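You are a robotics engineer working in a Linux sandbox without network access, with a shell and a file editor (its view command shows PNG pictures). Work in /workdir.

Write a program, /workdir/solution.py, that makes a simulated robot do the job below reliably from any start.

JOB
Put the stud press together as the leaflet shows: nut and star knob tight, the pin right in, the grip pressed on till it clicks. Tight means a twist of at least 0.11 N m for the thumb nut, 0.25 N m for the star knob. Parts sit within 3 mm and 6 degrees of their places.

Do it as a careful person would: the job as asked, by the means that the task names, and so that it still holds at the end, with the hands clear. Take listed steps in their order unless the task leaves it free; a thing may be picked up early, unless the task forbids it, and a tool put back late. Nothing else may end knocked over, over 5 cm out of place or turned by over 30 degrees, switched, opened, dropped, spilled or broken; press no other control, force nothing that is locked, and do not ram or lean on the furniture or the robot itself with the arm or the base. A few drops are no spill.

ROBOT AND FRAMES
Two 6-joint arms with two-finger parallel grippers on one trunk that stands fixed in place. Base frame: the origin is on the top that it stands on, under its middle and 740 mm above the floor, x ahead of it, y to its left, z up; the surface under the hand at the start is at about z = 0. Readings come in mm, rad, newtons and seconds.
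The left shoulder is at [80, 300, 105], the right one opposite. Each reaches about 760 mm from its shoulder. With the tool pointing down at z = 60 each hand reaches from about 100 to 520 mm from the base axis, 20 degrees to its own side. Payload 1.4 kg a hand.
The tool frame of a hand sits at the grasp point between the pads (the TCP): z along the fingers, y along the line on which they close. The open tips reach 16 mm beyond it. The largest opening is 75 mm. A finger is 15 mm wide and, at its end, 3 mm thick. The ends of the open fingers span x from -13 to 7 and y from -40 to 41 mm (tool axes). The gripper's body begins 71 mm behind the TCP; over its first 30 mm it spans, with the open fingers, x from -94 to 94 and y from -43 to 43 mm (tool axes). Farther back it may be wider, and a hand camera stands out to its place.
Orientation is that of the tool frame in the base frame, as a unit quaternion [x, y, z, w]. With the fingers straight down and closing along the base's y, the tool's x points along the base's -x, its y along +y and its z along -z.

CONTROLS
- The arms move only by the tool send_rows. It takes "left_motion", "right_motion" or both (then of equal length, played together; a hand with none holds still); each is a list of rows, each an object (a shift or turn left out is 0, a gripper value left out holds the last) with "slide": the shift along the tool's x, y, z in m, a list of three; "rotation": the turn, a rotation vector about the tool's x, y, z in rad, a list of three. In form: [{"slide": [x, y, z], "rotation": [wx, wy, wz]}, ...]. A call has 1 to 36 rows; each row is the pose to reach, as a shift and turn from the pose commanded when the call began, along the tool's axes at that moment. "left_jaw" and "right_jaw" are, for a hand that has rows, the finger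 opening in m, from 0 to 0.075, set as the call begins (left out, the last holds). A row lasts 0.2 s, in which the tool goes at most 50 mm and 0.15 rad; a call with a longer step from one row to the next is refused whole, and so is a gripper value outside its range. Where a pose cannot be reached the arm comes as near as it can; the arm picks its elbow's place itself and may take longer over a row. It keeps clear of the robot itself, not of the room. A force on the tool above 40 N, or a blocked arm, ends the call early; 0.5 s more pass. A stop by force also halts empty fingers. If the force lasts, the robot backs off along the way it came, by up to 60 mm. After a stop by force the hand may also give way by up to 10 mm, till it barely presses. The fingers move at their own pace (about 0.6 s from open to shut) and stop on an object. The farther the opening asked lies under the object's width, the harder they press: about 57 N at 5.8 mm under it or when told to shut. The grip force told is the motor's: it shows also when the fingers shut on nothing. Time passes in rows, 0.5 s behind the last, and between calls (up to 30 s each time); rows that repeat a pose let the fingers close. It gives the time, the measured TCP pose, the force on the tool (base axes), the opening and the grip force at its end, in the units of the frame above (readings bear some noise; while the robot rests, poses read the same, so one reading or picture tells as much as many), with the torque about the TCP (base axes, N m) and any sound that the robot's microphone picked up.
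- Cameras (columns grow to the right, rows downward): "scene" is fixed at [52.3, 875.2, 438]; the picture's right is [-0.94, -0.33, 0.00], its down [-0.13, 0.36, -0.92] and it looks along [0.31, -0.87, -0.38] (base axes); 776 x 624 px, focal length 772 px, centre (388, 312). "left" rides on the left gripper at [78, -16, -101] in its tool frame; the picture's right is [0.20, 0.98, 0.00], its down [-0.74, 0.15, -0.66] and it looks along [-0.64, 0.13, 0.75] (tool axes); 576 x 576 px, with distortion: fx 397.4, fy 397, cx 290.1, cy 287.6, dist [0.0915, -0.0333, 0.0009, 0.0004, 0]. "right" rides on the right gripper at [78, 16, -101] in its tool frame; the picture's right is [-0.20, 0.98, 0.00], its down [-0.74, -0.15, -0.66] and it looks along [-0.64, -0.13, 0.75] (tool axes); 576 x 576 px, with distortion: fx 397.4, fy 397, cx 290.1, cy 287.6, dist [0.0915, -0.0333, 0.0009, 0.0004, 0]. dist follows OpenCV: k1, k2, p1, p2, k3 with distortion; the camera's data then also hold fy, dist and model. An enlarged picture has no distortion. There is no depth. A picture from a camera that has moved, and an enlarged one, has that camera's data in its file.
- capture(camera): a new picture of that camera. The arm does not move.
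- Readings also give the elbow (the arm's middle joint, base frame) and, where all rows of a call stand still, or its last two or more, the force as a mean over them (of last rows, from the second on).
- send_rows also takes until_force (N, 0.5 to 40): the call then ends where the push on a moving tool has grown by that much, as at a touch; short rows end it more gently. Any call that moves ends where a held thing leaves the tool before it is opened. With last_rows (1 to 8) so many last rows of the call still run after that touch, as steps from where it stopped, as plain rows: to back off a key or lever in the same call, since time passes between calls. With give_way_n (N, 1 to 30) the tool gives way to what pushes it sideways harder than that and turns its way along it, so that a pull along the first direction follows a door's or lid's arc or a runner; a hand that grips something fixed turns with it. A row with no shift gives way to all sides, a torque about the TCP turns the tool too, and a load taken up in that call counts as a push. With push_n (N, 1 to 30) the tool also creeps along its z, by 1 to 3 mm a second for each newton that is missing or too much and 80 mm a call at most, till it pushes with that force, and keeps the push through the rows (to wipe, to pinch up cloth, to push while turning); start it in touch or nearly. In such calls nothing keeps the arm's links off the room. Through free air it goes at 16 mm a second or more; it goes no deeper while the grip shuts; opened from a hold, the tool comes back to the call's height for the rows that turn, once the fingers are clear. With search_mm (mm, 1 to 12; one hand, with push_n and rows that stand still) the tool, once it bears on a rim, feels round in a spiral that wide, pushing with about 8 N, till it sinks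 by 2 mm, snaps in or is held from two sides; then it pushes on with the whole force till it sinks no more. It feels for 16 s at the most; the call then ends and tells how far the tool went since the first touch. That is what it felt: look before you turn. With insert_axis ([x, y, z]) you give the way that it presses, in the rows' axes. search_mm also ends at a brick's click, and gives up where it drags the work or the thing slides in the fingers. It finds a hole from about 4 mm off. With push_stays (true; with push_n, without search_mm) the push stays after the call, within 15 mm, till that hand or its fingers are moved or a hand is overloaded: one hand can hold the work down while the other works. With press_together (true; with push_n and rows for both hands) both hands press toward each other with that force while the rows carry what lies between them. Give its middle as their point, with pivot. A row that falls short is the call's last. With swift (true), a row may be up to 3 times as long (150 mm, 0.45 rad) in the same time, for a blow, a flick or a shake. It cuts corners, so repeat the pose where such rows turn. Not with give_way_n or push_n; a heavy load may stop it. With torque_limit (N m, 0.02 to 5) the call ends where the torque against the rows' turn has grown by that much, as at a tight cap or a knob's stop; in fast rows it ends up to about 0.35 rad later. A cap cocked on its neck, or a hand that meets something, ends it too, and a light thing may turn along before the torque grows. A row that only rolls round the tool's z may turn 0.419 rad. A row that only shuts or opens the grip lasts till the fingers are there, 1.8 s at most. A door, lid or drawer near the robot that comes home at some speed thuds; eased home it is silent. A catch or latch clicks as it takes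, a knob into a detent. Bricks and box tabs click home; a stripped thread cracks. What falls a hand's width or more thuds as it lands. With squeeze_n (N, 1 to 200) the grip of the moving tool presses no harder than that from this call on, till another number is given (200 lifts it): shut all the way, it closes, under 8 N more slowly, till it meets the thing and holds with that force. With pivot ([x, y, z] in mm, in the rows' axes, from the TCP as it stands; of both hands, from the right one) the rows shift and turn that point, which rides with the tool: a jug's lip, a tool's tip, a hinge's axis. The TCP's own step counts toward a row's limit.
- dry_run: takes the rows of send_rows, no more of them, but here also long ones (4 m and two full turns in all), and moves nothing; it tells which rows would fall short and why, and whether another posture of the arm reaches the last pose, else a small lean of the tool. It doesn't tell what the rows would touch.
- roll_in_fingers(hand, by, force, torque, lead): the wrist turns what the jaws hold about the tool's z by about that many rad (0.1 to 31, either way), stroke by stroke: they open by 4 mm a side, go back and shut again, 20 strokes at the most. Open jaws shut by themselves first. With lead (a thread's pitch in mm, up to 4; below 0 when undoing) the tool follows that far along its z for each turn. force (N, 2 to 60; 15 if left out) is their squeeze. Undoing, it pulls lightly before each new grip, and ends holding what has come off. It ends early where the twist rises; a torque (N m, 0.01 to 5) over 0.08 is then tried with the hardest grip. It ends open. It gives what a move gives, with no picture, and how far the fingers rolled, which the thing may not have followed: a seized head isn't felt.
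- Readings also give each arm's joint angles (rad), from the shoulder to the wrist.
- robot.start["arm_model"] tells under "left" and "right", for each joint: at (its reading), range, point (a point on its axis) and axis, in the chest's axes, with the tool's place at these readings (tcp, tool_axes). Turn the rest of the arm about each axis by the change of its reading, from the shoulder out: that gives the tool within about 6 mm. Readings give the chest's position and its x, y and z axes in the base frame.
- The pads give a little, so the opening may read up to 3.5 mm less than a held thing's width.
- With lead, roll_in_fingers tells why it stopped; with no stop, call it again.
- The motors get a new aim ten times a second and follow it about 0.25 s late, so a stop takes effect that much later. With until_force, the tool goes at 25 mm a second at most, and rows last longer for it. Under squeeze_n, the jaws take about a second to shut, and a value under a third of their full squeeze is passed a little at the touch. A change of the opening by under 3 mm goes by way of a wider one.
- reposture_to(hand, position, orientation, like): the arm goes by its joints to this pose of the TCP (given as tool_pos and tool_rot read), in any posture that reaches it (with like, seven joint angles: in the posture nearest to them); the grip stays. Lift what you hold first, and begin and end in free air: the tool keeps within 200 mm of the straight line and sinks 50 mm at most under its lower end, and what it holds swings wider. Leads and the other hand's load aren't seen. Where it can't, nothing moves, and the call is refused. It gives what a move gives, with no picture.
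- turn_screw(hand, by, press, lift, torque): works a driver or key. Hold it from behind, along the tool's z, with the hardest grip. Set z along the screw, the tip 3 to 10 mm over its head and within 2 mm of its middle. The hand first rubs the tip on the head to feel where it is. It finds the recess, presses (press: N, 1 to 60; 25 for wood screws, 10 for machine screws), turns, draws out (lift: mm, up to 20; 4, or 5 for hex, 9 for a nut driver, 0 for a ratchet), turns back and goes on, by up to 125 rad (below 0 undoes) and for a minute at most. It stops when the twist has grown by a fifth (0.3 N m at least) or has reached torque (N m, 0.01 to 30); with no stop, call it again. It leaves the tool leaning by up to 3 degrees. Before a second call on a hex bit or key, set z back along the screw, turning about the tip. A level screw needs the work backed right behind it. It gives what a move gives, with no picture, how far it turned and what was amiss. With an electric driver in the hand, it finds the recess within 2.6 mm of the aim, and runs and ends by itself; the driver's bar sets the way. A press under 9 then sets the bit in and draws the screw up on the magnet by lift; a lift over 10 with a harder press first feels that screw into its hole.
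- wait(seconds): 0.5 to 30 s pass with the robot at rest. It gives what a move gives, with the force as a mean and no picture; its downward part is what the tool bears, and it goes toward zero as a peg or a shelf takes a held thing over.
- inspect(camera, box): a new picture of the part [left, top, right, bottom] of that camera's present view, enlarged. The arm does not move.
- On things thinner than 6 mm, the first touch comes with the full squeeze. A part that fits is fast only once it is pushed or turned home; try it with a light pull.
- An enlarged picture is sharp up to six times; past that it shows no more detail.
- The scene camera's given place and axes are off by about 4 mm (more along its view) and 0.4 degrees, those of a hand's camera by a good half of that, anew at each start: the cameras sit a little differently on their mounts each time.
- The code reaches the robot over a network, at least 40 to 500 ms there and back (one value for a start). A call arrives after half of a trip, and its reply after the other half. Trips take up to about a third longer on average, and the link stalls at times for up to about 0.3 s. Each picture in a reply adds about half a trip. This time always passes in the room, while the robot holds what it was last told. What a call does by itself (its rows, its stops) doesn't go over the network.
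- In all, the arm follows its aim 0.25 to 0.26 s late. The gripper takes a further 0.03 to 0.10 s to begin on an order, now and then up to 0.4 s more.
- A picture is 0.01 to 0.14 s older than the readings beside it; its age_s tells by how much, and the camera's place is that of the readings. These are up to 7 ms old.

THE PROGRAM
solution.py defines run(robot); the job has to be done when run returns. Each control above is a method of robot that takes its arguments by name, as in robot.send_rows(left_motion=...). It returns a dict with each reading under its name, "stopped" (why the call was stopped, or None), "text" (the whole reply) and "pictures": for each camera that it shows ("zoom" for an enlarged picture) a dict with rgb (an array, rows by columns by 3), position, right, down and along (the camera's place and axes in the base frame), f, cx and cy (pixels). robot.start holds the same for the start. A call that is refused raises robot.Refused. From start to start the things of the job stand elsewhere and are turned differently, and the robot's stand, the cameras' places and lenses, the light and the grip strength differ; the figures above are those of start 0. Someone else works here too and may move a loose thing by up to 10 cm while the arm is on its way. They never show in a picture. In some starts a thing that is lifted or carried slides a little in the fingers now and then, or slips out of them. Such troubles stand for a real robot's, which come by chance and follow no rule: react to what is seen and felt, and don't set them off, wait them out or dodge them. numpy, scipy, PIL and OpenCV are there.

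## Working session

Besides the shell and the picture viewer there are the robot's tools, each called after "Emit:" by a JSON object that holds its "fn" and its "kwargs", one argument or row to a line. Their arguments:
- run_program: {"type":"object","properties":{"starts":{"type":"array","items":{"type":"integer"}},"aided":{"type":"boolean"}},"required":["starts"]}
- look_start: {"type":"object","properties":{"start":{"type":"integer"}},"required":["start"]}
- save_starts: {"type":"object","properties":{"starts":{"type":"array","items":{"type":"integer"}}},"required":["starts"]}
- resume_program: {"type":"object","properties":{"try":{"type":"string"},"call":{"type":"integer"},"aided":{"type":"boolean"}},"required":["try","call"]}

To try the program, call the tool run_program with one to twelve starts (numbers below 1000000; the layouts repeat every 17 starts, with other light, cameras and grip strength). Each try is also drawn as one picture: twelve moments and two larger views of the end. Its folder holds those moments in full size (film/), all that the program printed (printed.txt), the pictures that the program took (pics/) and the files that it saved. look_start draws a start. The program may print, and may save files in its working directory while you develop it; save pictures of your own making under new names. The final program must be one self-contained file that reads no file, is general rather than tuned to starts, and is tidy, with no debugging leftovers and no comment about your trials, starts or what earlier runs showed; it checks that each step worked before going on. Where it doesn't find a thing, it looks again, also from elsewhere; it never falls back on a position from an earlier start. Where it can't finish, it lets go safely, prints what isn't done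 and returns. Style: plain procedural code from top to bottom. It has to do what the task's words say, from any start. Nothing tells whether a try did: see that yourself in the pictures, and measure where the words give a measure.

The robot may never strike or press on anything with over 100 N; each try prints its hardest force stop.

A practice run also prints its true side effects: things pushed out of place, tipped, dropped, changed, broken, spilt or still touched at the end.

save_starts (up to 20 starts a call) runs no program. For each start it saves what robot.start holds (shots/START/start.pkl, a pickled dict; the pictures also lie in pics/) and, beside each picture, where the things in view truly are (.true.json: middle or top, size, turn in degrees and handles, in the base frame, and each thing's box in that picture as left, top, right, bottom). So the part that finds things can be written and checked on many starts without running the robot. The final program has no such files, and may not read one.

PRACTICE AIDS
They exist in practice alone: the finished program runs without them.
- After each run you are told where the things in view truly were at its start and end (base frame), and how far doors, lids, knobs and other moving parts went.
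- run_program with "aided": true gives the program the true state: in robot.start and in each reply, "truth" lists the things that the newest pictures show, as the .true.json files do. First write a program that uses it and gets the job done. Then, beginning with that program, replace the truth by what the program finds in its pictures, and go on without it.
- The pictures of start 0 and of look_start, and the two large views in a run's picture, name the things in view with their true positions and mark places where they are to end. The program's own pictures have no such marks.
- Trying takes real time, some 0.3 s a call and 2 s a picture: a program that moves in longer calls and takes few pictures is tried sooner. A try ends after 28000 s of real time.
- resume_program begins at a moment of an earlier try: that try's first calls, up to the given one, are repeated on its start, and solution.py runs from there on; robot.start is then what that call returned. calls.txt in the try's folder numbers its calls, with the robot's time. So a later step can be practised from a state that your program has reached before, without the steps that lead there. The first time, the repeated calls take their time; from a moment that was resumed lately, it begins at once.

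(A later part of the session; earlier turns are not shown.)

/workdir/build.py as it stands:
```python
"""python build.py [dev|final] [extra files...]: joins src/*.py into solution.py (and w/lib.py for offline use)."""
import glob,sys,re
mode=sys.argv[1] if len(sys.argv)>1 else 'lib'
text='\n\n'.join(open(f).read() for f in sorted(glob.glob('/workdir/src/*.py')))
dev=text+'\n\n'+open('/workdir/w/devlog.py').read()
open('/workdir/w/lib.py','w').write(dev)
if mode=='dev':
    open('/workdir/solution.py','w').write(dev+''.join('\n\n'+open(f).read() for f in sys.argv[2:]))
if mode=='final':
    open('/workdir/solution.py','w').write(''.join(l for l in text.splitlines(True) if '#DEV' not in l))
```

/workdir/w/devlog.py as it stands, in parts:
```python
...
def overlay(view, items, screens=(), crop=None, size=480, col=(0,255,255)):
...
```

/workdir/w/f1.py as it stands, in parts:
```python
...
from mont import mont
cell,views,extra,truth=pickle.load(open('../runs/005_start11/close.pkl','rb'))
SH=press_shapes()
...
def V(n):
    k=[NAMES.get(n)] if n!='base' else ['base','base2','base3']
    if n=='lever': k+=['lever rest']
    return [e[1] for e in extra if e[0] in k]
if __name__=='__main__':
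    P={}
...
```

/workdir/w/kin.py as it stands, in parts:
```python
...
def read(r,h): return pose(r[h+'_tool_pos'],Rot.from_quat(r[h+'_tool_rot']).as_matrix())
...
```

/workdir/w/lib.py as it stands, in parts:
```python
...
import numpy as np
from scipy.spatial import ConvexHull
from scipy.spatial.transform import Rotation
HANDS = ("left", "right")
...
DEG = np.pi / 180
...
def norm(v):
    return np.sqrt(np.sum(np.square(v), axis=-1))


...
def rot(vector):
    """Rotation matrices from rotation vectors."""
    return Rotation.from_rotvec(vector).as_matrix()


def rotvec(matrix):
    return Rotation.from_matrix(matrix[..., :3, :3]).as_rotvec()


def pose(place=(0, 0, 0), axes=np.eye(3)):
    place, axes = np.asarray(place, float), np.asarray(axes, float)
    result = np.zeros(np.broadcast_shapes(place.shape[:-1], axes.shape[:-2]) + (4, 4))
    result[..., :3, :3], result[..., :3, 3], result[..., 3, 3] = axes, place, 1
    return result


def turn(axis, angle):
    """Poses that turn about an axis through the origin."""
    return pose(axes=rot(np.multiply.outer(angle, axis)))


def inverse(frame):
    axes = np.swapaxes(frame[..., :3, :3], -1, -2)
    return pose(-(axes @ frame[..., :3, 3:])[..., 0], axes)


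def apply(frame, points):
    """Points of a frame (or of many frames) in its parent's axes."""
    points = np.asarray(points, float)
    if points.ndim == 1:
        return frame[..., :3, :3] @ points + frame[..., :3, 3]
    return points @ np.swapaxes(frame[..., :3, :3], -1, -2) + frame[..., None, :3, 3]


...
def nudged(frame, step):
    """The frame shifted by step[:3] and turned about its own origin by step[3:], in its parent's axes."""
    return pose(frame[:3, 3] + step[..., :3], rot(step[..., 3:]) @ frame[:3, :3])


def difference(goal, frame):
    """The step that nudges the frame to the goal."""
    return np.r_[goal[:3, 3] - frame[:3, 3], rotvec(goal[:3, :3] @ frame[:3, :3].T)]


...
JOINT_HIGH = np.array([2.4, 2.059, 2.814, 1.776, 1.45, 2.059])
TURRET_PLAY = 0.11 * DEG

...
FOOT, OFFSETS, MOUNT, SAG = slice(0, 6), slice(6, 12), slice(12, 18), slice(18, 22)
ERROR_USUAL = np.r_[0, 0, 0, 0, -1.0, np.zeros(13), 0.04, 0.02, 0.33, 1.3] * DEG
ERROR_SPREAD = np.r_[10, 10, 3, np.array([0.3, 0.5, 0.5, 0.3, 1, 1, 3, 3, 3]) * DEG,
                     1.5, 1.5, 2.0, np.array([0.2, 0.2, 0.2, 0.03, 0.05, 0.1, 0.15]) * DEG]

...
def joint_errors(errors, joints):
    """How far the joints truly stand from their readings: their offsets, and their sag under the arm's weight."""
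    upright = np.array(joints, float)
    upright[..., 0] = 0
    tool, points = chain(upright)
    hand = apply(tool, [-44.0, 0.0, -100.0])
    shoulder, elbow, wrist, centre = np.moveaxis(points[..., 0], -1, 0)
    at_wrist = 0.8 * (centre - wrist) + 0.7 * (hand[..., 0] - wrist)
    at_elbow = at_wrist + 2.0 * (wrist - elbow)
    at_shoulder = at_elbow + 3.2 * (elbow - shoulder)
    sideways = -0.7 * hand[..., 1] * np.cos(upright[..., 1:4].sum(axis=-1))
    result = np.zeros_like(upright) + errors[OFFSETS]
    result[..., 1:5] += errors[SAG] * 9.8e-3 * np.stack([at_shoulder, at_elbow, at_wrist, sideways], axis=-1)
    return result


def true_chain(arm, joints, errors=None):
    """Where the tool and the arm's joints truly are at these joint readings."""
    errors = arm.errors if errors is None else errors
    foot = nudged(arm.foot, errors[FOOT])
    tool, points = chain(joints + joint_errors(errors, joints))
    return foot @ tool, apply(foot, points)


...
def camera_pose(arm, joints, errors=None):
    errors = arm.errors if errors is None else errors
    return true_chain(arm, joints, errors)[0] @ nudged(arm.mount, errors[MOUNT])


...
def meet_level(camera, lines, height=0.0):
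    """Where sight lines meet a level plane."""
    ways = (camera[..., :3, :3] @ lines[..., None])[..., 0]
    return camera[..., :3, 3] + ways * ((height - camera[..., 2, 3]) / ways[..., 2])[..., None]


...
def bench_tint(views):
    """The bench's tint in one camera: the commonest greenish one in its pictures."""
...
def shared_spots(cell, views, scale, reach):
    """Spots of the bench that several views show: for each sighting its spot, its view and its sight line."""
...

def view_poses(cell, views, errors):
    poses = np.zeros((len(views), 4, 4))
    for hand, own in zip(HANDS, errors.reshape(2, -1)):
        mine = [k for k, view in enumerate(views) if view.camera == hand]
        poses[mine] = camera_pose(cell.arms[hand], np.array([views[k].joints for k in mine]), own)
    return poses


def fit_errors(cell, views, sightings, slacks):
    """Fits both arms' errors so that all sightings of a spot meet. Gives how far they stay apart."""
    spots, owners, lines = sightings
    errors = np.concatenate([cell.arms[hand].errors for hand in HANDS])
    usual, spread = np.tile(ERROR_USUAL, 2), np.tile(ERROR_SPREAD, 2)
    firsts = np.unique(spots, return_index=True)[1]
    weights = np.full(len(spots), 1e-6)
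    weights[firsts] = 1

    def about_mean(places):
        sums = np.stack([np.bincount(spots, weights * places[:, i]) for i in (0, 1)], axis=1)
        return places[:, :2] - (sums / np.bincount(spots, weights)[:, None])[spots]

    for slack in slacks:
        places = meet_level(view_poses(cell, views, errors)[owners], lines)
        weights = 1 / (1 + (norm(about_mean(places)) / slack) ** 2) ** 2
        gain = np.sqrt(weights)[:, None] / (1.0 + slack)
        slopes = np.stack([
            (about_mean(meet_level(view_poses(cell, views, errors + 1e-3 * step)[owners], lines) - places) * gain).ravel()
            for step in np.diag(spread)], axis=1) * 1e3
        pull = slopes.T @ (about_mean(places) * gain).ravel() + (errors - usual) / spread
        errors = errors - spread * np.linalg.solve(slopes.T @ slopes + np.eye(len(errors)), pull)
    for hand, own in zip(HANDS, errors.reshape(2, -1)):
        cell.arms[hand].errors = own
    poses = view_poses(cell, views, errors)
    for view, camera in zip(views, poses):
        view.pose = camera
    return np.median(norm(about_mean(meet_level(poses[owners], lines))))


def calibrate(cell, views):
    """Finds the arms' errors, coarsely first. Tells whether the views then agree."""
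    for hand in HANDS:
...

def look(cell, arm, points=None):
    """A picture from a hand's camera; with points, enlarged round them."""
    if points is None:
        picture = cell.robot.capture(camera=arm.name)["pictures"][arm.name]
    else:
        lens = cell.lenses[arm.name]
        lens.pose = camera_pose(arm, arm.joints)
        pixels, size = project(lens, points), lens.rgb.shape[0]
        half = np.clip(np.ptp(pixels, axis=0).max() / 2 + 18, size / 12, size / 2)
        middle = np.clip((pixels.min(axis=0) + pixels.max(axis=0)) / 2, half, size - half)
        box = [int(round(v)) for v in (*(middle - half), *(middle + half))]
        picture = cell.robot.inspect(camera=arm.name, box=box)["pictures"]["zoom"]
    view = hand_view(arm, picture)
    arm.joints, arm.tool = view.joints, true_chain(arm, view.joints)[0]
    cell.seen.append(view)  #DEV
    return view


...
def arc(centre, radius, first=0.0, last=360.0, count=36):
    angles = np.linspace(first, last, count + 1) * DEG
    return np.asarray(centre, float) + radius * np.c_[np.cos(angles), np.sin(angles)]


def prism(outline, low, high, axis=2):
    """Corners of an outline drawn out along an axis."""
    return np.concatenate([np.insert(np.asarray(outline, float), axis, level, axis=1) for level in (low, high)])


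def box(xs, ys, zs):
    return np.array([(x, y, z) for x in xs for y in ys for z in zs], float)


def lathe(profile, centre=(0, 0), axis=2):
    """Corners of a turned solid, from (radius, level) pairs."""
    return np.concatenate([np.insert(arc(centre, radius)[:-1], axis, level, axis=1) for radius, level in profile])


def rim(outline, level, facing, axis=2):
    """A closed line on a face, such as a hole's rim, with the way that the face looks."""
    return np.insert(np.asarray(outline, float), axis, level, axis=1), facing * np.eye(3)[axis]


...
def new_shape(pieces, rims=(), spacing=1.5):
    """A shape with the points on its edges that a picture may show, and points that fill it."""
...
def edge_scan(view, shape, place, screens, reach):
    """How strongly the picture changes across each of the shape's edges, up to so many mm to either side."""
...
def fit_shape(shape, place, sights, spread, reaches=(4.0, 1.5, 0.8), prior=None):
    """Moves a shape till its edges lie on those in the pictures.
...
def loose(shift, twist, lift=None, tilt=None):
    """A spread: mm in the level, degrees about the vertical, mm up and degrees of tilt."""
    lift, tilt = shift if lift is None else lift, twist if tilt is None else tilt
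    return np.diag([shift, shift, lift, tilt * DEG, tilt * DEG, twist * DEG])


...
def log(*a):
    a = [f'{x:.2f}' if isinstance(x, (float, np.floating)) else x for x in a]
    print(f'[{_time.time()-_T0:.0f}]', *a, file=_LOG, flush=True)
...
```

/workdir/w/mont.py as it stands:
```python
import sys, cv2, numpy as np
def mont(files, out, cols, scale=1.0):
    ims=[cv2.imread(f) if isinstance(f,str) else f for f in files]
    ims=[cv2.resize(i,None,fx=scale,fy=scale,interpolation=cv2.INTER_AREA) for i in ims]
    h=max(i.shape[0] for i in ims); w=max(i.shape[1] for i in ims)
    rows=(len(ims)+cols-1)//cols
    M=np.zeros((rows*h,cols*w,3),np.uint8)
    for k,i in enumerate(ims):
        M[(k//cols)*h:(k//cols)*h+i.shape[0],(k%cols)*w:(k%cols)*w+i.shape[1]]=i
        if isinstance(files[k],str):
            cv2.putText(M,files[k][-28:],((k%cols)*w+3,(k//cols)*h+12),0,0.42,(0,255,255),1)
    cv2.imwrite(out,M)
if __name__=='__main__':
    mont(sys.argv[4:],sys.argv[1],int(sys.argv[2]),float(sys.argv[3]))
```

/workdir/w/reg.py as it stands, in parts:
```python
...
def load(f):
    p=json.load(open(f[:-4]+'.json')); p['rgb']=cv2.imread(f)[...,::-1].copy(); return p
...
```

View /workdir/w/m.png

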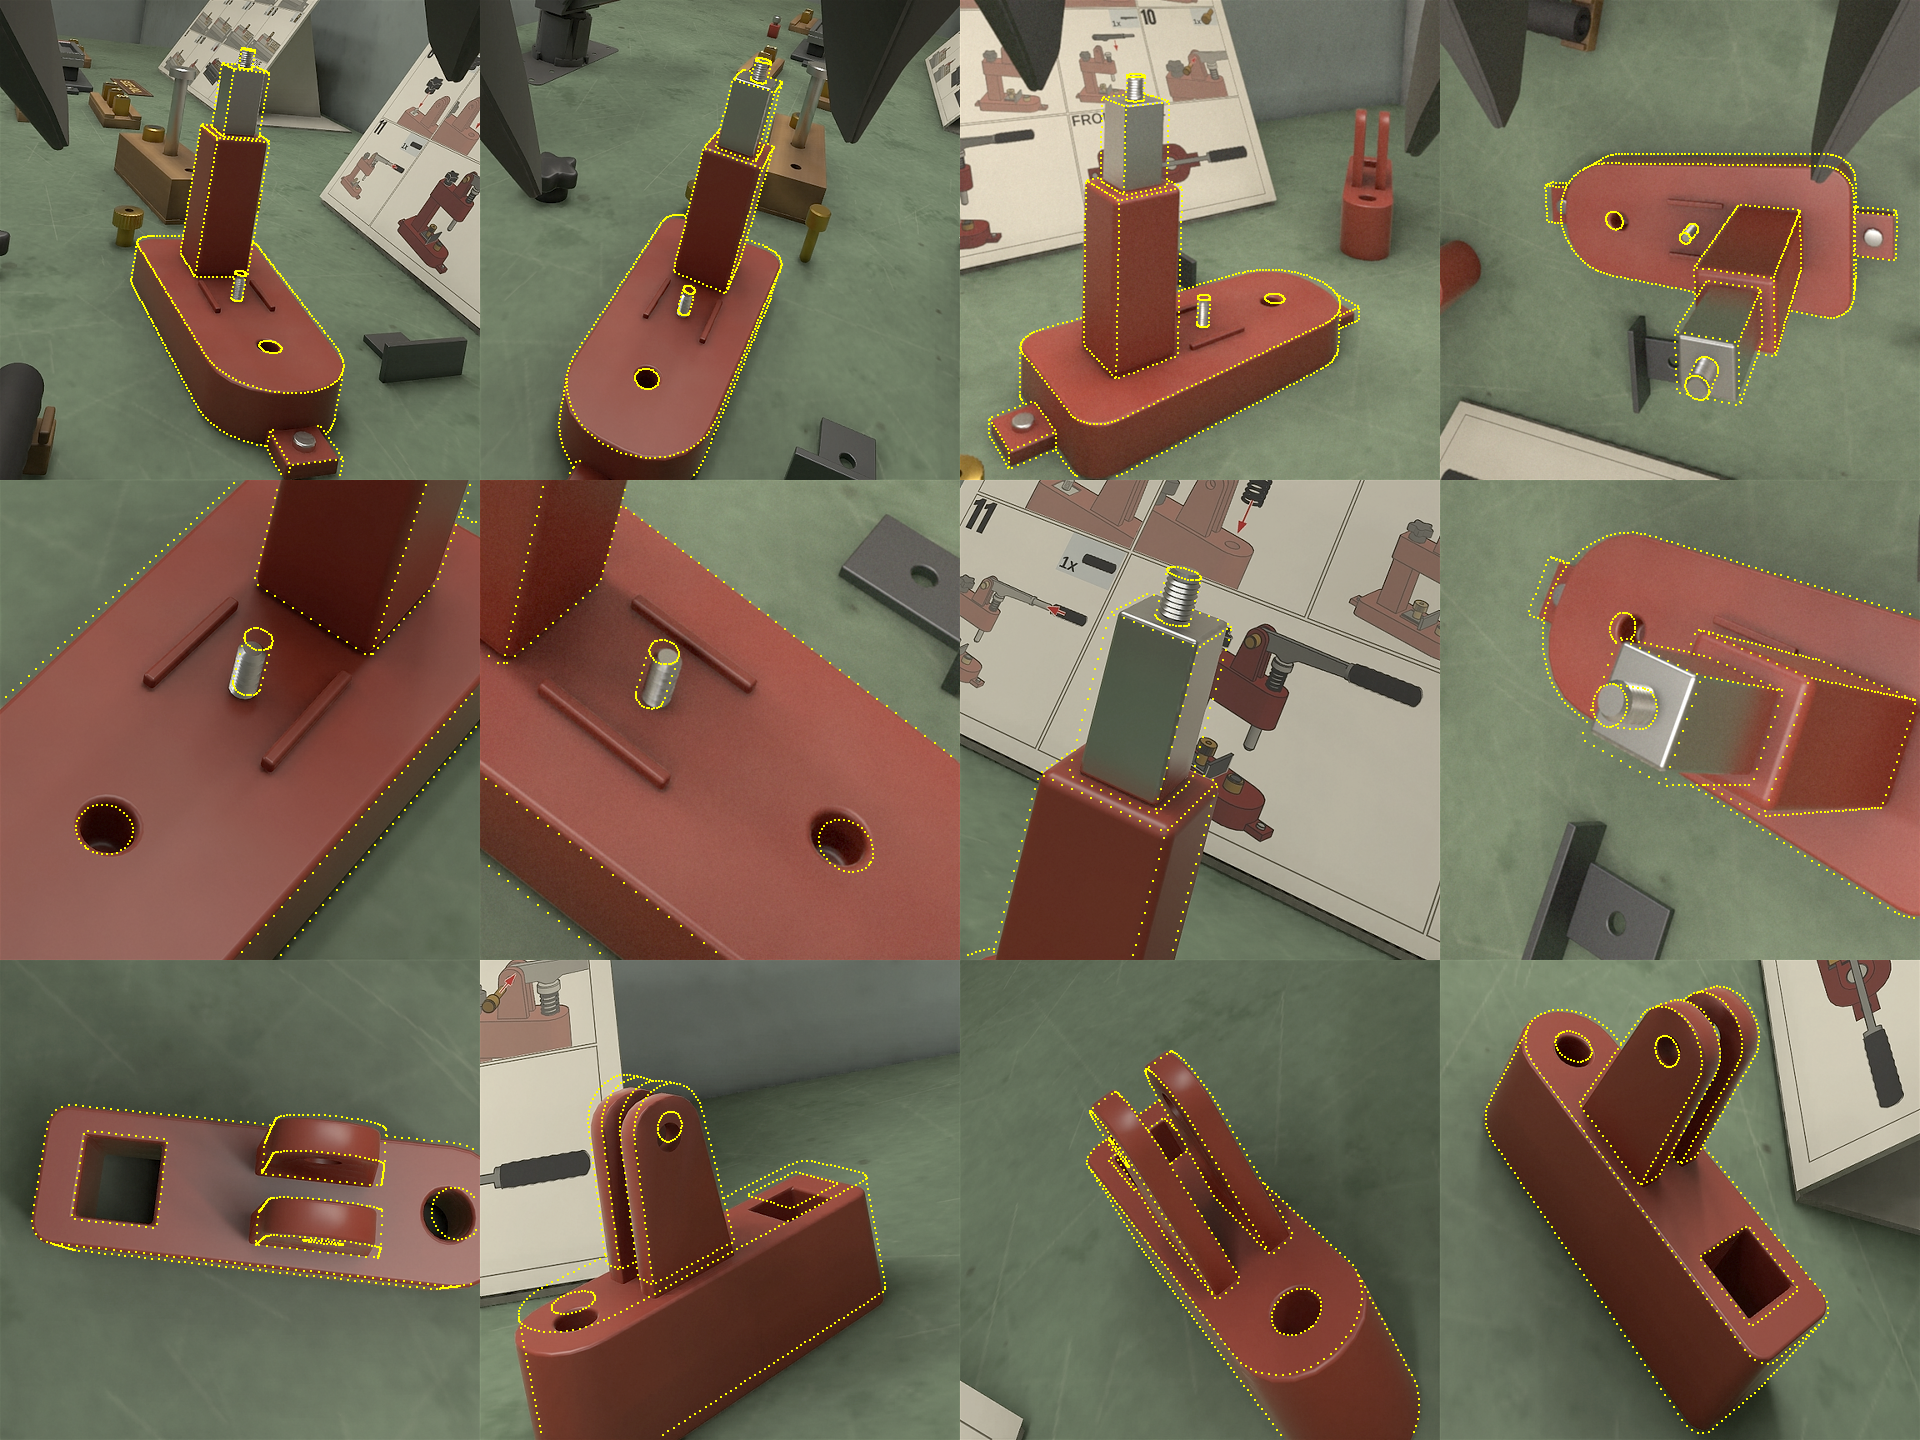

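```bash
cd /workdir/w; cat > ba.py <<'E'
from lib import *
import pickle,sys
import scipy.sparse as sp, scipy.sparse.linalg as spl
def freeba(cell,views,its=((2,8),(1,4),(1,3))):
    prior=np.array([v.pose for v in views]); n=len(views); x=np.zeros((n,6)); sg=np.r_[[2.]*3,[.5*DEG]*3]
    for scale,reach in its:
        spots,own,lines=shared_spots(cell,views,scale,reach)
        w=np.ones(len(spots)); m=spots.max()+1
        for slack in (3,2,1,.5,.3,.3) if scale==2 else (.5,.3,.2):
            Ps=lambda x:np.array([nudged(p,d*sg) for p,d in zip(prior,x)])
            pl=meet_level(Ps(x)[own],lines)[:,:2]
            mean=np.stack([np.bincount(spots,w*pl[:,i]) for i in (0,1)],1)/np.bincount(spots,w)[:,None]
            r=pl-mean[spots]; w=1/(1+(norm(r)/slack)**2)**2; g=np.sqrt(w)/.3
            J=np.stack([(meet_level(Ps(x+1e-3*e)[own],lines)[:,:2]-pl)*1e3 for e in np.eye(6)],-1)*g[:,None,None]
            N=len(r); rows=np.arange(2*N).reshape(N,2)
            A=sp.coo_matrix((J.ravel(),(np.repeat(rows.ravel(),6),np.tile(own[:,None]*6+np.arange(6),(1,2)).ravel())),(2*N,6*n)).tocsr()
            B=sp.coo_matrix((-np.repeat(g,2),(rows.ravel(),(spots[:,None]*2+np.arange(2)).ravel())),(2*N,2*m)).tocsr()
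            AB=A.T@B; H=(A.T@A-AB@sp.diags(1/(B.T@B).diagonal())@AB.T).toarray()+np.eye(6*n)
            x-=np.linalg.solve(H,A.T@(r*g[:,None]).ravel()+x.ravel()).reshape(n,6)
        for v,p in zip(views,Ps(x)): v.pose=p
        print(len(spots),np.median(norm(r)))
    return np.array([np.sqrt(np.diag(np.linalg.inv(H[6*i:6*i+6,6*i:6*i+6]))).max()*2 for i in range(n)])
if __name__=='__main__':
    cell,views,extra,truth=pickle.load(open('../runs/005_start11/close.pkl','rb'))
    allv=views+[e[2] for e in extra if e[2] is not None and not e[0].startswith(('hand','fing'))]
    old=np.array([v.pose for v in allv])
    sd=freeba(cell,allv)
    pickle.dump((old,np.array([v.pose for v in allv]),sd,[v.camera for v in allv],np.array([v.joints for v in allv]),cell.arms),open('ba11.pkl','wb'))
E
time python3 ba.py
cat > a6.py <<'E'
from lib import *
import pickle
from scipy.optimize import least_squares
old,new,sd,cam,Q,arms=pickle.load(open('ba11.pkl','rb')); cam=np.array(cam)
print(np.percentile(sd,[10,50,80,90]))
for h in HANDS:
    a=arms[h]; k=(cam==h)&(sd<.3); q=Q[k]; T=new[k]
    f=lambda C:np.c_[C[:,:3,3]-T[:,:3,3],rotvec(C@inverse(T))*230]
    print(h,k.sum(),'before',f(old[k]).std(0),q.min(0),q.max(0))
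    def res(x,feat=None):
        qq=q if feat is None else q+feat*x[23]*DEG
        C=camera_pose(a,qq,ERROR_USUAL+x[:22]*ERROR_SPREAD); C[:,:3,3]*=1+x[22]/200
        return f(C)
    def fit(feat=None): 
        s=least_squares(lambda x:np.r_[res(x,feat).ravel()/.25,x],np.zeros(24)); return s
    for rep in range(5):
        s=fit(); print('  refit',res(s.x).std(0),s.cost)
        L=[]
        tau=joint_errors(np.r_[np.zeros(18),1,1,1,1],q)
        for j in range(6):
            for nm,v in (('sin',np.sin(q[:,j])),('cos',np.cos(q[:,j])),('sin2',np.sin(2*q[:,j])),('cos2',np.cos(2*q[:,j])),('lin',q[:,j]),('sgn',np.tanh(tau[:,j]/.05)),('dir',np.sign(q[:,j]-Q[np.flatnonzero(k)-1,j]))):
                ft=np.outer(v-v.mean(),np.eye(6)[j]); t=fit(ft); L.append((t.cost,j,nm,t.x[23],ft))
        L.sort(key=lambda l:l[0]); print('    ',[(round(l[0]),l[1],l[2],round(float(l[3]),2)) for l in L[:5]]); q=q+L[0][4]*L[0][3]*DEG
    e=ERROR_USUAL+s.x[:22]*ERROR_SPREAD
    for e in (e,a.errors): print('   ',e[:3],e[3:12]/DEG,e[12:15],e[15:]/DEG,s.x[22]/2)
E
python3 a6.py
```

```text
9268 26.443236249674605
4317 0.2885573703325617
11708 1.6508044648051103
[1.27 1.7  1.93 1.99]
real	0m41.396s
user	0m40.406s
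sys	0m2.471s
numpy/_core/_methods.py:222: RuntimeWarning: Degrees of freedom <= 0 for slice
  ret = _var(a, axis=axis, dtype=dtype, out=out, ddof=ddof,
numpy/_core/_methods.py:180: RuntimeWarning: invalid value encountered in divide
  arrmean = um.true_divide(arrmean, div, out=arrmean,
numpy/_core/_methods.py:211: RuntimeWarning: invalid value encountered in divide
  ret = um.true_divide(
Traceback (most recent call last):
  File "/workdir/w/a6.py", line 9, in <module>
    print(h,k.sum(),'before',f(old[k]).std(0),q.min(0),q.max(0))
                                              ~~~~~^^^
ValueError: zero-size array to reduction operation minimum which has no identity
```

```bash
cd /workdir/w; python3 - <<'E'
s=open('ba.py').read()
s=s.replace("J=np.stack([(meet_level(Ps(x+1e-3*e)[own],lines)[:,:2]-pl)*1e3 for e in np.eye(6)],-1)*g[:,None,None]",
"""L3=np.c_[mean[spots],0*w]
            def rp(x,L3):
                C=Ps(x)[own]; c=np.einsum('ni,nij->nj',L3-C[:,:3,3],C[:,:3,:3]); return (c[:,:2]/c[:,2:]-lines[:,:2])*400
            r=rp(x,L3); w=1/(1+(norm(r)/slack)**2)**2; g=np.sqrt(w)/.3
            J=np.stack([(rp(x+1e-3*e,L3)-r)*1e3 for e in np.eye(6)],-1)*g[:,None,None]
            JB=np.stack([(rp(x,L3+1e-3*e)-r)*1e3 for e in np.eye(3)[:2]],-1)*g[:,None,None]""")
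s=s.replace("B=sp.coo_matrix((-np.repeat(g,2),(rows.ravel(),(spots[:,None]*2+np.arange(2)).ravel())),(2*N,2*m)).tocsr()","B=sp.coo_matrix((JB.ravel(),(np.repeat(rows.ravel(),2),np.tile(spots[:,None]*2+np.arange(2),(1,2)).ravel())),(2*N,2*m)).tocsr()")
s=s.replace("AB=A.T@B; H=(A.T@A-AB@sp.diags(1/(B.T@B).diagonal())@AB.T)","D=np.zeros((m,2,2)); np.add.at(D,spots,np.swapaxes(JB,1,2)@JB); Di=sp.block_diag(list(np.linalg.inv(D))); AB=A.T@B; H=(A.T@A-AB@Di@AB.T)")
s=s.replace("A.T@(r*g[:,None]).ravel()+x.ravel()","(A.T@(r*g[:,None]).ravel()-AB@(Di@(B.T@(r*g[:,None]).ravel())))+x.ravel()")
open('ba.py','w').write(s)
E
python3 ba.py; python3 a6.py
```

```text
9268 0.14931068789956747
13453 0.10706838152979814
13463 0.10494304729936554
[0.19 0.29 0.41 0.62]
left 31 before [0.65 0.69 0.48 0.53 0.42 0.33] [-1.41 -0.51  0.72  0.9  -0.87 -2.04] [0.47 0.5  1.88 1.75 0.76 2.03]
  refit [0.2  0.24 0.15 0.16 0.26 0.21] 69.70658106001169
     [(57, 3, 'sgn', 0.11), (67, 0, 'dir', 0.02), (67, 0, 'cos2', 0.03), (67, 0, 'cos', 0.08), (68, 2, 'lin', -0.14)]
  refit [0.18 0.22 0.15 0.11 0.21 0.21] 56.8071553256958
     [(54, 0, 'dir', 0.02), (54, 0, 'cos2', 0.03), (55, 0, 'cos', 0.08), (55, 4, 'sgn', 0.05), (55, 0, 'lin', 0.04)]
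  refit [0.17 0.21 0.15 0.11 0.21 0.2 ] 53.88006489744987
     [(52, 4, 'sgn', 0.04), (53, 4, 'lin', 0.11), (53, 0, 'cos2', 0.02), (53, 1, 'dir', -0.01), (53, 0, 'cos', 0.05)]
  refit [0.17 0.21 0.15 0.11 0.19 0.2 ] 52.37560969543295
     [(49, 4, 'lin', 0.17), (50, 4, 'sin', 0.17), (51, 4, 'sin2', 0.06), (52, 0, 'cos2', 0.02), (52, 1, 'dir', -0.01)]
  refit [0.17 0.21 0.15 0.11 0.18 0.2 ] 49.11063370060459
     [(48, 4, 'sgn', 0.03), (48, 0, 'cos2', 0.02), (48, 1, 'dir', -0.01), (48, 0, 'cos', 0.04), (48, 0, 'lin', 0.02)]
    [-5.43 -1.72 -1.39] [-0.05 -1.54  0.09  0.03  0.81  0.29  0.09 -1.56  4.72] [ 2.7   0.17 -1.57] [-0.07 -0.07  0.    0.04  0.03  0.29  1.32] -0.08046194198518351
    [-5.84 -1.89 -1.84] [-0.12 -1.54  0.03  0.01  0.97 -0.33  0.25 -1.7   4.73] [ 2.24  0.87 -0.95] [ 0.09 -0.09 -0.02  0.03  0.1   0.53  1.1 ] -0.08046194198518351
right 43 before [0.55 0.42 0.18 0.41 0.31 0.24] [-0.65 -0.73  0.34  1.03 -1.   -2.01] [1.44 0.69 1.93 1.75 0.69 1.99]
  refit [0.19 0.25 0.17 0.21 0.23 0.21] 96.91727601338881
     [(83, 3, 'sgn', 0.13), (91, 0, 'dir', -0.02), (91, 4, 'sgn', 0.07), (93, 2, 'cos', 0.15), (94, 2, 'sin2', 0.07)]
  refit [0.19 0.24 0.16 0.19 0.19 0.21] 82.92395992336064
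     [(76, 4, 'sgn', 0.07), (77, 0, 'dir', -0.02), (80, 4, 'cos', 0.25), (80, 4, 'cos2', 0.07), (80, 1, 'sgn', 0.04)]
  refit [0.18 0.24 0.15 0.16 0.15 0.2 ] 75.70968786206225
     [(69, 0, 'dir', -0.02), (72, 4, 'lin', 0.19), (72, 4, 'sin', 0.19), (73, 1, 'sgn', 0.05), (74, 1, 'cos', 0.14)]
  refit [0.16 0.22 0.15 0.15 0.16 0.2 ] 69.49055632678973
     [(66, 4, 'lin', 0.2), (66, 4, 'sin', 0.19), (67, 1, 'sgn', 0.04), (68, 4, 'sin2', 0.07), (68, 4, 'cos', 0.15)]
  refit [0.16 0.22 0.15 0.14 0.16 0.2 ] 65.51447117791177
     [(63, 1, 'sgn', 0.04), (64, 4, 'dir', -0.02), (64, 1, 'cos', 0.13), (64, 1, 'cos2', 0.04), (65, 0, 'cos2', -0.02)]
    [ 5.7   0.96 -2.58] [-0.06 -0.96 -0.1  -0.04  0.25  0.    2.05 -2.69 -1.24] [-0.49  0.47  1.85] [-0.17 -0.14 -0.03  0.04  0.04  0.27  1.3 ] -0.046562593631811894
    [ 5.84  1.89 -3.59] [-0.01 -0.97 -0.18 -0.06  0.32 -0.42  2.36 -2.7  -1.41] [-0.42  0.16  2.03] [-0.23 -0.15 -0.01  0.04  0.06  0.46  1.24] -0.046562593631811894
```

```bash
cd /workdir; python3 - <<'E'
s=open('src/02_arm.py').read()
s=s.replace("TURRET_PLAY = 0.11 * DEG","PLAY = np.array([0.11, 0.06, 0.1, 0.11, 0.09, 0.0]) * DEG")
s=s.replace("TURRET_PLAY","PLAY[0]")
s=s.replace("0.04, 0.02, 0.33, 1.3]","0.035, 0.03, 0.28, 1.15]").replace("0.03, 0.05, 0.1, 0.15]","0.015, 0.03, 0.06, 0.12]")
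s=s.replace("their offsets, and their sag under the arm's weight","their offsets, and play and sag under the arm's weight")
s=s.replace("""    result[..., 1:5] += errors[SAG] * 9.8e-3 * np.stack([at_shoulder, at_elbow, at_wrist, sideways], axis=-1)
""","""    load = 9.8e-3 * np.stack([at_shoulder, at_elbow, at_wrist, sideways], axis=-1)
    result[..., 1:5] += errors[SAG] * load + PLAY[1:5] * np.tanh(load / [0.6, 0.3, 0.05, 0.05])
""")
open('src/02_arm.py','w').write(s)
s=open('src/04_pictures.py').read()
a=s.index("def view_poses"); b=s.index("def look(")
s=s[:a]+'''def view_poses(cell, views, errors):
    poses = np.zeros((len(views), 4, 4))
    for hand, own in zip(HANDS, errors.reshape(2, -1)):
        mine = [k for k, view in enumerate(views) if view.camera == hand]
        poses[mine] = camera_pose(cell.arms[hand], np.array([views[k].joints for k in mine]), own)
    return poses


def pull_on_views(poses, places, sightings, slack):
    """The normal equations for nudging the views, the spots' places solved out, and each sighting's miss in pixels."""
    spots, owners, lines = sightings
    ways, axes = places[spots] - poses[owners, :3, 3], np.swapaxes(poses[owners, :3, :3], 1, 2)
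    local = (axes @ ways[..., None])[..., 0]
    flat = local[:, :2] / local[:, 2:]
    miss = 400 * (flat - lines[:, :2])
    gain = 1 / (1 + (norm(miss) / slack) ** 2) / (0.2 + slack)
    slope = (axes[:, :2] - flat[..., None] * axes[:, 2:]) * (400 * gain / local[:, 2])[:, None, None]
    terms = np.concatenate([-slope, np.cross(slope, ways[:, None]), (gain[:, None] * miss)[..., None], slope[..., :2]], axis=2)
    products = np.swapaxes(terms, 1, 2) @ terms
    by_view, by_spot = np.zeros((len(poses), 9, 9)), np.zeros((len(places), 9, 9))
    np.add.at(by_view, owners, products)
    np.add.at(by_spot, spots, products)
    whiten = np.linalg.cholesky(np.linalg.inv(by_spot[:, 7:, 7:] + 1e-9 * np.eye(2)))
    coupling = np.zeros((len(poses), 6, len(places), 2))
    coupling[owners, :, spots] = products[:, :6, 7:] @ whiten[spots]
    coupling = coupling.reshape(6 * len(poses), -1)
    return (block_diag(*by_view[:, :6, :6]) - coupling @ coupling.T,
            coupling @ (by_spot[:, 6:7, 7:] @ whiten).ravel() - by_view[:, :6, 6].ravel(), norm(miss))


def fit_errors(cell, views, sightings, slacks):
    """Fits both arms' errors so that all sightings of a spot meet. Gives the share of them that then do."""
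    spots, owners, lines = sightings
    usual, spread = np.tile(ERROR_USUAL, 2), np.tile(ERROR_SPREAD, 2)
    state = (np.concatenate([cell.arms[hand].errors for hand in HANDS]) - usual) / spread
    noise, noise_spread = np.zeros((len(views), 6)), np.repeat([0.25, 0.06 * DEG], 3)
    weights = np.full(len(spots), 1e-6)
    weights[np.unique(spots, return_index=True)[1]] = 1
    for slack in slacks:
        exact = view_poses(cell, views, usual + spread * state)
        poses = nudged(exact, noise * noise_spread)
        met = meet_level(poses[owners], lines)
        places = np.stack([np.bincount(spots, weights * met[:, i]) / np.bincount(spots, weights) for i in range(3)], axis=1)
        stiffness, pull, misses = pull_on_views(poses, places, sightings, slack)
        weights = 1 / (1 + (misses / slack) ** 2) ** 2
        slopes = [difference(view_poses(cell, views, usual + spread * (state + 1e-3 * step)), exact).ravel() * 1e3
                  for step in np.eye(len(state))]
        slopes = np.r_[slopes, np.diag(np.tile(noise_spread, len(views)))]
        step = np.linalg.solve(slopes @ stiffness @ slopes.T + np.eye(len(slopes)), slopes @ pull - np.r_[state, noise.ravel()])
        state, noise = state + step[:len(state)], noise + step[len(state):].reshape(-1, 6)
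    for hand, own in zip(HANDS, (usual + spread * state).reshape(2, -1)):
        cell.arms[hand].errors = own
    for view, camera in zip(views, nudged(view_poses(cell, views, usual + spread * state), noise * noise_spread)):
        view.pose = camera
    log('calib', len(spots), np.median(misses), np.mean(misses < 1), noise.std(), abs(state).max(), abs(state).argmax())  #DEV
    return np.mean(misses < 1)


def calibrate(cell, views):
    """Finds the arms' errors, coarsely first. Tells whether the views then agree."""
    for hand in HANDS:
        cell.bench[hand] = bench_tint([view for view in views if view.camera == hand])
    for scale, reach, slacks in ((2, 28, (40, 25, 15, 10, 6, 4, 3, 2)), (2, 10, (6, 3, 2, 1)), (1, 4, (1.5, 0.7, 0.4))):
        sightings = shared_spots(cell, views, scale, reach)
        if len(sightings[0]) < 100:
            return False
        meeting = fit_errors(cell, views, sightings, slacks)
    return meeting > 0.7 and len(sightings[0]) > 20 * len(views)


'''+s[b:]
open('src/04_pictures.py','w').write(s)
s=open('src/01_geometry.py').read()
s=s.replace("from scipy.spatial import ConvexHull","from scipy.linalg import block_diag\nfrom scipy.spatial import ConvexHull")
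s=s.replace("pose(frame[:3, 3] + step[..., :3], rot(step[..., 3:]) @ frame[:3, :3])","pose(frame[..., :3, 3] + step[..., :3], rot(step[..., 3:]) @ frame[..., :3, :3])")
s=s.replace("np.r_[goal[:3, 3] - frame[:3, 3], rotvec(goal[:3, :3] @ frame[:3, :3].T)]","np.concatenate([(goal - frame)[..., :3, 3], rotvec(goal @ inverse(frame))], axis=-1)")
open('src/01_geometry.py','w').write(s)
E
python3 build.py; cd w; cat > a7.py <<'E'
from lib import *
import pickle
cell,views,extra,truth=pickle.load(open('../runs/005_start11/close.pkl','rb'))
old,new,sd,cam,Q,arms=pickle.load(open('ba11.pkl','rb')); cam=np.array(cam)
allv=views+[e[2] for e in extra if e[2] is not None and not e[0].startswith(('hand','fing'))]
for h in HANDS: cell.arms[h].errors=ERROR_USUAL.copy()
for v in views: v.pose=camera_pose(cell.arms[v.camera],v.joints)
calibrate(cell,views); E0={h:cell.arms[h].errors for h in HANDS}
for v in allv: v.pose=camera_pose(cell.arms[v.camera],v.joints)
for sc,re in((2,6),(1,4)): fit_errors(cell,allv,shared_spots(cell,allv,sc,re),(3,1.5,.7,.4))
for h in HANDS:
    a=cell.arms[h]; q=Q[cam==h]; D=difference(true_chain(a,q,E0[h])[0],true_chain(a,q)[0])*[1,1,1,57,57,57]; print(D.mean(0),D.std(0),abs(D).max(0))
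    for e in (E0[h],a.errors): print('   ',e[:3],e[3:12]/DEG,e[12:15],e[15:]/DEG)
for n,z,f in extra:
    if f is None: continue
    if n.startswith(('hand','fing')): f.pose=camera_pose(cell.arms[f.camera],f.joints)
    if not n.startswith('hand'):
        d=difference(camera_pose(cell.arms[f.camera],z.joints),camera_pose(cell.arms[f.camera],f.joints))
        if n=='press head': print(z.camera,z.joints,d*[1,1,1,57,57,57],difference(f.pose,z.pose)*[1,1,1,57,57,57])
        z.pose=f.pose
pickle.dump((cell,views,extra,truth),open('close11.pkl','wb'))
E
python3 a7.py; sed -i "s#../runs/005_start11/close.pkl#close11.pkl#" f1.py; python3 f1.py
```

```text
[3] calib 2553 0.36 0.93 0.26 1.55 11
[6] calib 2634 0.18 0.99 0.33 1.60 12
[10] calib 3824 0.12 0.99 0.44 1.62 12
[19] calib 9353 0.17 0.98 0.37 1.97 21
[33] calib 13420 0.13 0.99 0.43 2.18 21
[-0.33  0.15  0.58  0.   -0.01  0.02] [0.04 0.05 0.15 0.02 0.02 0.01] [0.4  0.24 0.91 0.06 0.04 0.03]
    [-5.41 -1.4  -0.18] [-0.14 -1.57  0.02  0.01  0.79  0.2  -0.06 -1.61  4.69] [ 2.43  0.32 -0.75] [-0.04 -0.06 -0.    0.04  0.04  0.32  0.97]
    [-5.19 -1.37 -0.71] [-0.11 -1.57  0.03  0.01  0.8   0.16 -0.05 -1.58  4.71] [ 2.69  0.16 -1.14] [-0.07 -0.07  0.    0.04  0.04  0.31  0.89]
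[ 0.06 -0.03  0.01 -0.01 -0.02  0.02] [0.04 0.04 0.03 0.01 0.01 0.  ] [0.15 0.15 0.08 0.03 0.04 0.03]
    [ 5.41  1.4  -2.41] [-0.02 -0.98 -0.16 -0.06  0.22 -0.16  2.03 -2.69 -1.28] [-0.51  0.45  2.18] [-0.18 -0.1  -0.03  0.04  0.04  0.31  0.99]
    [ 5.19  1.37 -2.  ] [-0.03 -0.96 -0.16 -0.06  0.23 -0.07  1.94 -2.69 -1.26] [-0.5   0.49  2.3 ] [-0.17 -0.13 -0.03  0.04  0.04  0.31  0.92]
right [-0.18  0.13  1.09  1.7  -0.2   1.99] [ 0.38 -0.5  -0.09  0.   -0.01  0.01] [-0.08 -0.19  0.13 -0.02  0.1  -0.13]
right [-0.25 -0.92  2.05  1.24 -0.28 -0.25] [-0.21 -0.51 -0.01 -0.04 -0.04  0.07] [ 0.62  0.45  0.39 -0.05 -0.2  -0.23]
right [ 0.55 -0.1   1.5   1.45  0.59  1.75] [ 0.09 -0.01  0.06  0.03 -0.04 -0.02] [ 0.25 -0.19  0.3   0.05 -0.01 -0.1 ]
right [-0.29 -0.24  1.56  1.45 -0.34 -1.99] [-0.93 -0.68 -0.19  0.02 -0.11 -0.03] [ 0.29  0.07  0.31 -0.11  0.03 -0.18]
left [-0.79  0.56  0.78  1.13  0.35  1.53] [-0.47  0.07  0.52 -0.   -0.16  0.09] [ 1.65  0.59 -0.93 -0.21 -0.02 -0.05]
nut 0.69 [-8.56  6.25 -0.18] [-0.13  0.03 -8.54]
die 0.72 [-9.6   6.64  0.  ] [ 0.09 -0.13 -3.58]
pin 0.83 [-7.58  6.51 -0.66] [-0.13 -0.28 -0.71]
spring 0.7 [-8.96  4.72 -1.15] [  0.51   0.21 -17.63]
knob 0.57 [-7.07  5.47 -1.65] [ 0.09 -0.31 -0.04]
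guide 0.67 [-6.8  7.  -0.3] [-0.09 -0.46  0.22]
block 0.81 [-8.77  6.06 -0.1 ] [-0.01 -0.17  0.44]
ram 0.61 [-8.74  5.48 -0.  ] [-0.26 -0.05 -2.05]
head 0.51 [-5.77  6.68 -1.01] [0.94 0.94 0.04]
lever 0.57 [-6.61  4.18 -0.21] [-0.07 -0.6  -0.12]
grip 0.77 [-6.73  5.62 -0.39] [-0.12  0.11  0.  ]
rest 0.33 [-11.89   6.22  -2.26] [-1.36  0.2   0.06]
(np.float64(0.38085272569195316), array([[  0.01,   1.  ,   0.01, 341.94],
       [ -1.  ,   0.01,  -0.  ,  -3.57],
       [ -0.01,  -0.01,   1.  ,  -0.32],
       [  0.  ,   0.  ,   0.  ,   1.  ]]))
```

```bash
cd /workdir/w; sed -i 's/        z.pose=f.pose/        z.pose=camera_pose(cell.arms[f.camera],z.joints)/' a7.py; python3 a7.py >/dev/null; python3 f1.py > /dev/null; cat > dims.py <<'E'
import os; os.environ['OMP_NUM_THREADS']='1';os.environ['OPENBLAS_NUM_THREADS']='1'
from f1 import *
cv2.setNumThreads(1)
P=pickle.load(open('P11.pkl','rb'))
SQ=np.array([(1, 1), (1, -1), (-1, -1), (-1, 1)])
def rsq(hx,hy,r): return np.concatenate([arc((sx*(hx-r),sy*(hy-r)),r,a,a+90,3) for sx,sy,a in((1,1,0),(-1,1,90),(-1,-1,180),(1,-1,270))])
def base(p):
    bed = np.r_[arc((p.x0+p.r0, p.y0-p.r0), p.r0, 87, 180, 8), arc((p.x0+p.r0, p.r0-p.y0), p.r0, 180, 273, 8), arc((p.x1-p.r1, p.r1-p.y1), p.r1, -87, 0, 9),arc((p.x1-p.r1, p.y1-p.r1), p.r1, 0,87, 9)]
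    return new_shape([prism(bed, 0, p.bed), prism(rsq(p.cx,p.cy,2),p.bed,p.sh), box((-p.t, p.t), (-p.t, p.t), (p.sh,p.tt)), lathe([(p.sr, p.tt), (p.sr, p.st-1),(p.sr-1,p.st)]),
        lathe([(p.nr, p.bed), (p.nr, p.nt-.8),(p.nr-.8,p.nt)], (p.nx, 0)),box((p.l0, p.x0), (-p.lw, p.lw), (0, p.lh)), box((p.x1-2, p.l1), (-p.lw, p.lw), (0, p.lh))]
        +[box((p.ra,p.rb),(s*p.ri,s*p.ro),(p.bed,p.rt)) for s in(1,-1)],[rim(arc((p.hx, 0), p.hr), p.bed, 1)], 2.5)
def head(p):
    beam = np.r_[arc((p.x0+p.r0, p.w-p.r0), p.r0, 90, 180, 5), arc((p.x0+p.r0, p.r0-p.w), p.r0, 180, 270, 5), arc((p.x1-p.w, 0), p.w, -90, 90, 16)]
    cheek = np.r_[[(p.ca, p.h), (p.cb, p.h)], arc((p.cx, p.ct-p.cr), p.cr, 0, 180, 16)]
    return new_shape([prism(beam, 0, p.h), prism(cheek, p.ci, p.co, 1), prism(cheek, -p.co, -p.ci, 1)],
            [rim(o,p.h,1) for o in (arc((p.bx, 0), p.br), p.sq*SQ)]+ [rim(arc((p.px,p.pz), p.pr), p.co * s, s, 1) for s in (1, -1)], 2.0)
def lever(p):
    bar = np.r_[arc((0, 0), p.r, 90, 270, 16), [(p.c0, p.lo), (p.c0, p.hi)]]
    return new_shape([prism(bar, -p.t, p.t, 1), prism([(p.a, -9), (p.b, p.d), (p.c, p.d), (p.e, -9)], -p.t, p.t, 1),
             lathe([(p.cr, p.c0), (p.cr, p.c1)], axis=0), lathe([(p.tr, p.c1), (p.tr, p.te-p.tc), (p.tr2, p.te)], axis=0)],[rim(arc((0, 0), p.hr), p.t * s, s, 1) for s in (1, -1)], 2.0)
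def knob(p):
    lobe = np.r_[[(0, 0), (p.ri*.809, -p.ri*.588)], arc((p.R-p.lr, 0), p.lr, -68, 68, 8), [(p.ri*.809, p.ri*.588)]]
    top=lobe*(1-p.ch/p.R)
    return new_shape([lathe([(p.hr, 0), (p.hr, p.hh)]), lathe([(p.nr, p.hh), (p.nr, p.z0)])]+[apply(turn(Z, 72 * DEG * k), np.r_[prism(lobe, p.z0+p.c0, p.z1-p.ch),prism(top,p.z0,p.z1)]) for k in range(5)])
M={'base':(base,dict(x0=-42,y0=40,r0=14,x1=126,y1=34,r1=32,bed=24,cx=16,cy=16,sh=104,t=10,tt=141,sr=4,st=153,nr=3,nt=38,nx=42,l0=-62,l1=146,lw=12,lh=8,ra=28,rb=58,ri=13,ro=15,rt=26,hx=90,hr=5.5)),
'head':(head,dict(x0=-21,r0=6,w=18,x1=107,ca=38,cb=70,h=38,cx=54,ct=96,cr=13,ci=5,co=13,bx=90,br=6.5,sq=11,px=54,pz=83,pr=4.5)),
'lever':(lever,dict(r=11,c0=120,c1=126,lo=-7,hi=7,t=4,a=22,b=32,c=40,d=-16,e=50,cr=9,tr=6,te=160,tc=2,tr2=4.5,hr=4.5)),
'knob':(knob,dict(ri=12.4,R=20,lr=4.4,hr=13,hh=7,nr=9,z0=12,z1=25,ch=1.5,c0=1.5)),
'die':(lambda p:new_shape([lathe([(p.r, 10), (p.r, p.z1), (p.r2, p.z2)])],[rim(arc((0, 0), p.g), p.z2, 1)]),dict(r=10,z1=20.8,r2=8.8,z2=22,g=6.5)),
'guide':(lambda p:new_shape([box((p.a, p.b), (-p.w, p.w), (0, p.t)), box((p.b, p.c), (-p.W, p.W), (0, p.h))],[rim(arc((0, 0), p.r), p.t, 1)]),dict(a=-18,b=18,c=22,w=12,t=4,W=26,h=20,r=3.6)),
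'nut':(lambda p:new_shape([lathe([(p.a, 0), (p.a, p.z)]), lathe([(p.r, p.z), (p.r, p.h)])],[rim(arc((0, 0), p.g), p.h, 1)]),dict(a=6,z=12,r=10.3,h=24,g=3)),
'spring':(lambda p:new_shape([lathe([(p.r-.7,p.z0),(p.r, p.z0+1), (p.r, p.z1-1),(p.r-.7,p.z1)])],[rim(arc((0, 0), p.g), p.z1, 1)]),dict(r=9.3,z0=0,z1=26,g=7.3)),
'ram':(lambda p:new_shape([lathe([(p.r, 32), (p.r, p.z)]), lathe([(p.R, p.z), (p.R, p.z1), (p.R2, p.z2)])]),dict(r=6,z=100,R=11.5,z1=107,R2=10.5,z2=108)),
'pin':(lambda p:new_shape([lathe([(p.r0, 0), (p.r, p.z0), (p.r, p.z)]), lathe([(p.R, p.z), (p.R, p.z1), (p.R2, p.z2)])]),dict(r0=3,z0=1.5,r=4,z=31,R=7.5,z1=42,R2=6.5,z2=43)),
'grip':(lambda p:new_shape([lathe([(p.r, 0), (p.r, p.z1), (p.r2, p.z2), (p.r3, p.z3)])], [rim(arc((0, 0), p.g), 0, -1)]),dict(r=10.7,z1=75,r2=8.5,z2=79,r3=5,z3=80,g=6.2)),
}
def score(sh,vs,Ts,w):
    b=l=0
    for v,T in zip(vs,Ts):
        s=edge_scan(v,sh,T,[],2*w+.3)
        if s: b+=(s.strength*np.exp(-.5*(s.offsets/w)**2)).max(1)@s.weight; l+=s.weight.sum()
    return b/l
for n in sys.argv[1:]:
    f,p=M[n]; vs=V(n); T=P[n]
    if n=='base': vs=vs[::3]+vs[1::3]
    for w in (1.2,.8,.5,.35,.25):
        sh=f(Record(**p)); T=fit_shape(sh,T,[(v,[]) for v in vs],loose(3,3,.01,.005) if n not in('lever','grip') else loose(3,3),(3*w,2*w),prior=pose(np.r_[T[:2,3],{'die':26,'ram':4}.get(n,0)],rot(Z*np.arctan2(T[1,0],T[0,0]))) if n not in('lever','grip') else None)
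        Ts=[fit_shape(sh,T,[(v,[])],loose(.1,.01),(2*w,)) for v in vs]
        for k in p:
            ds=np.array([-1.2,-.5,0,.5,1.2])*w; sc=np.array([score(f(Record(**{**p,k:p[k]+d})),vs,Ts,w) for d in ds])-.0005*(ds/w)**2
            c=np.polyfit(ds,sc,2); p[k]+=np.clip(-c[1]/2/c[0],-1.2*w,1.2*w) if c[0]<0 else ds[sc.argmax()]
    print(n,round(sc.max(),2),' '.join(f'{k}={v:.1f}' for k,v in p.items()),flush=True)
    mont([overlay(v,[(sh,t)]) for v,t in zip(vs,Ts)][:8],f'd_{n}.png',4)
E
time (python3 dims.py base die guide nut & python3 dims.py head lever knob spring ram pin grip; wait)
```

```text
head 0.62 x0=-20.8 r0=6.7 w=18.0 x1=107.8 ca=37.9 cb=69.0 h=38.6 cx=53.5 ct=96.0 cr=12.5 ci=4.8 co=12.3 bx=89.2 br=6.4 sq=10.7 px=53.4 pz=83.2 pr=4.3
lever 0.55 r=10.8 c0=119.2 c1=124.4 lo=-6.4 hi=6.8 t=3.8 a=20.5 b=32.2 c=40.0 d=-15.8 e=51.6 cr=6.0 tr=5.9 te=160.1 tc=2.7 tr2=4.4 hr=4.3
knob 0.68 ri=12.8 R=19.8 lr=4.5 hr=12.9 hh=10.5 nr=9.0 z0=12.9 z1=24.2 ch=0.4 c0=1.3
spring 0.66 r=9.0 z0=2.5 z1=25.8 g=8.2
ram 0.56 r=5.9 z=98.5 R=11.3 z1=105.4 R2=10.9 z2=106.8
pin 0.65 r0=2.7 z0=2.2 r=3.9 z=29.8 R=7.5 z1=41.8 R2=5.9 z2=41.7
base 0.52 x0=-40.0 y0=39.3 r0=12.0 x1=124.3 y1=33.4 r1=30.3 bed=23.0 cx=16.6 cy=15.7 sh=103.8 t=9.7 tt=143.2 sr=3.8 st=154.7 nr=2.7 nt=36.4 nx=43.4 l0=-60.1 l1=143.8 lw=11.8 lh=6.2 ra=27.8 rb=56.1 ri=14.1 ro=14.1 rt=26.5 hx=88.1 hr=5.6
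die 0.76 r=10.0 z1=20.9 r2=7.4 z2=22.1 g=6.5
grip 0.63 r=10.8 z1=74.6 r2=7.9 z2=78.6 r3=4.6 z3=80.2 g=6.2
guide 0.69 a=-17.8 b=18.2 c=21.8 w=12.8 t=3.6 W=25.8 h=19.8 r=3.7
nut 0.68 a=5.9 z=13.9 r=10.2 h=23.9 g=3.0
real	2m27.945s
user	4m42.401s
sys	0m5.805s
```

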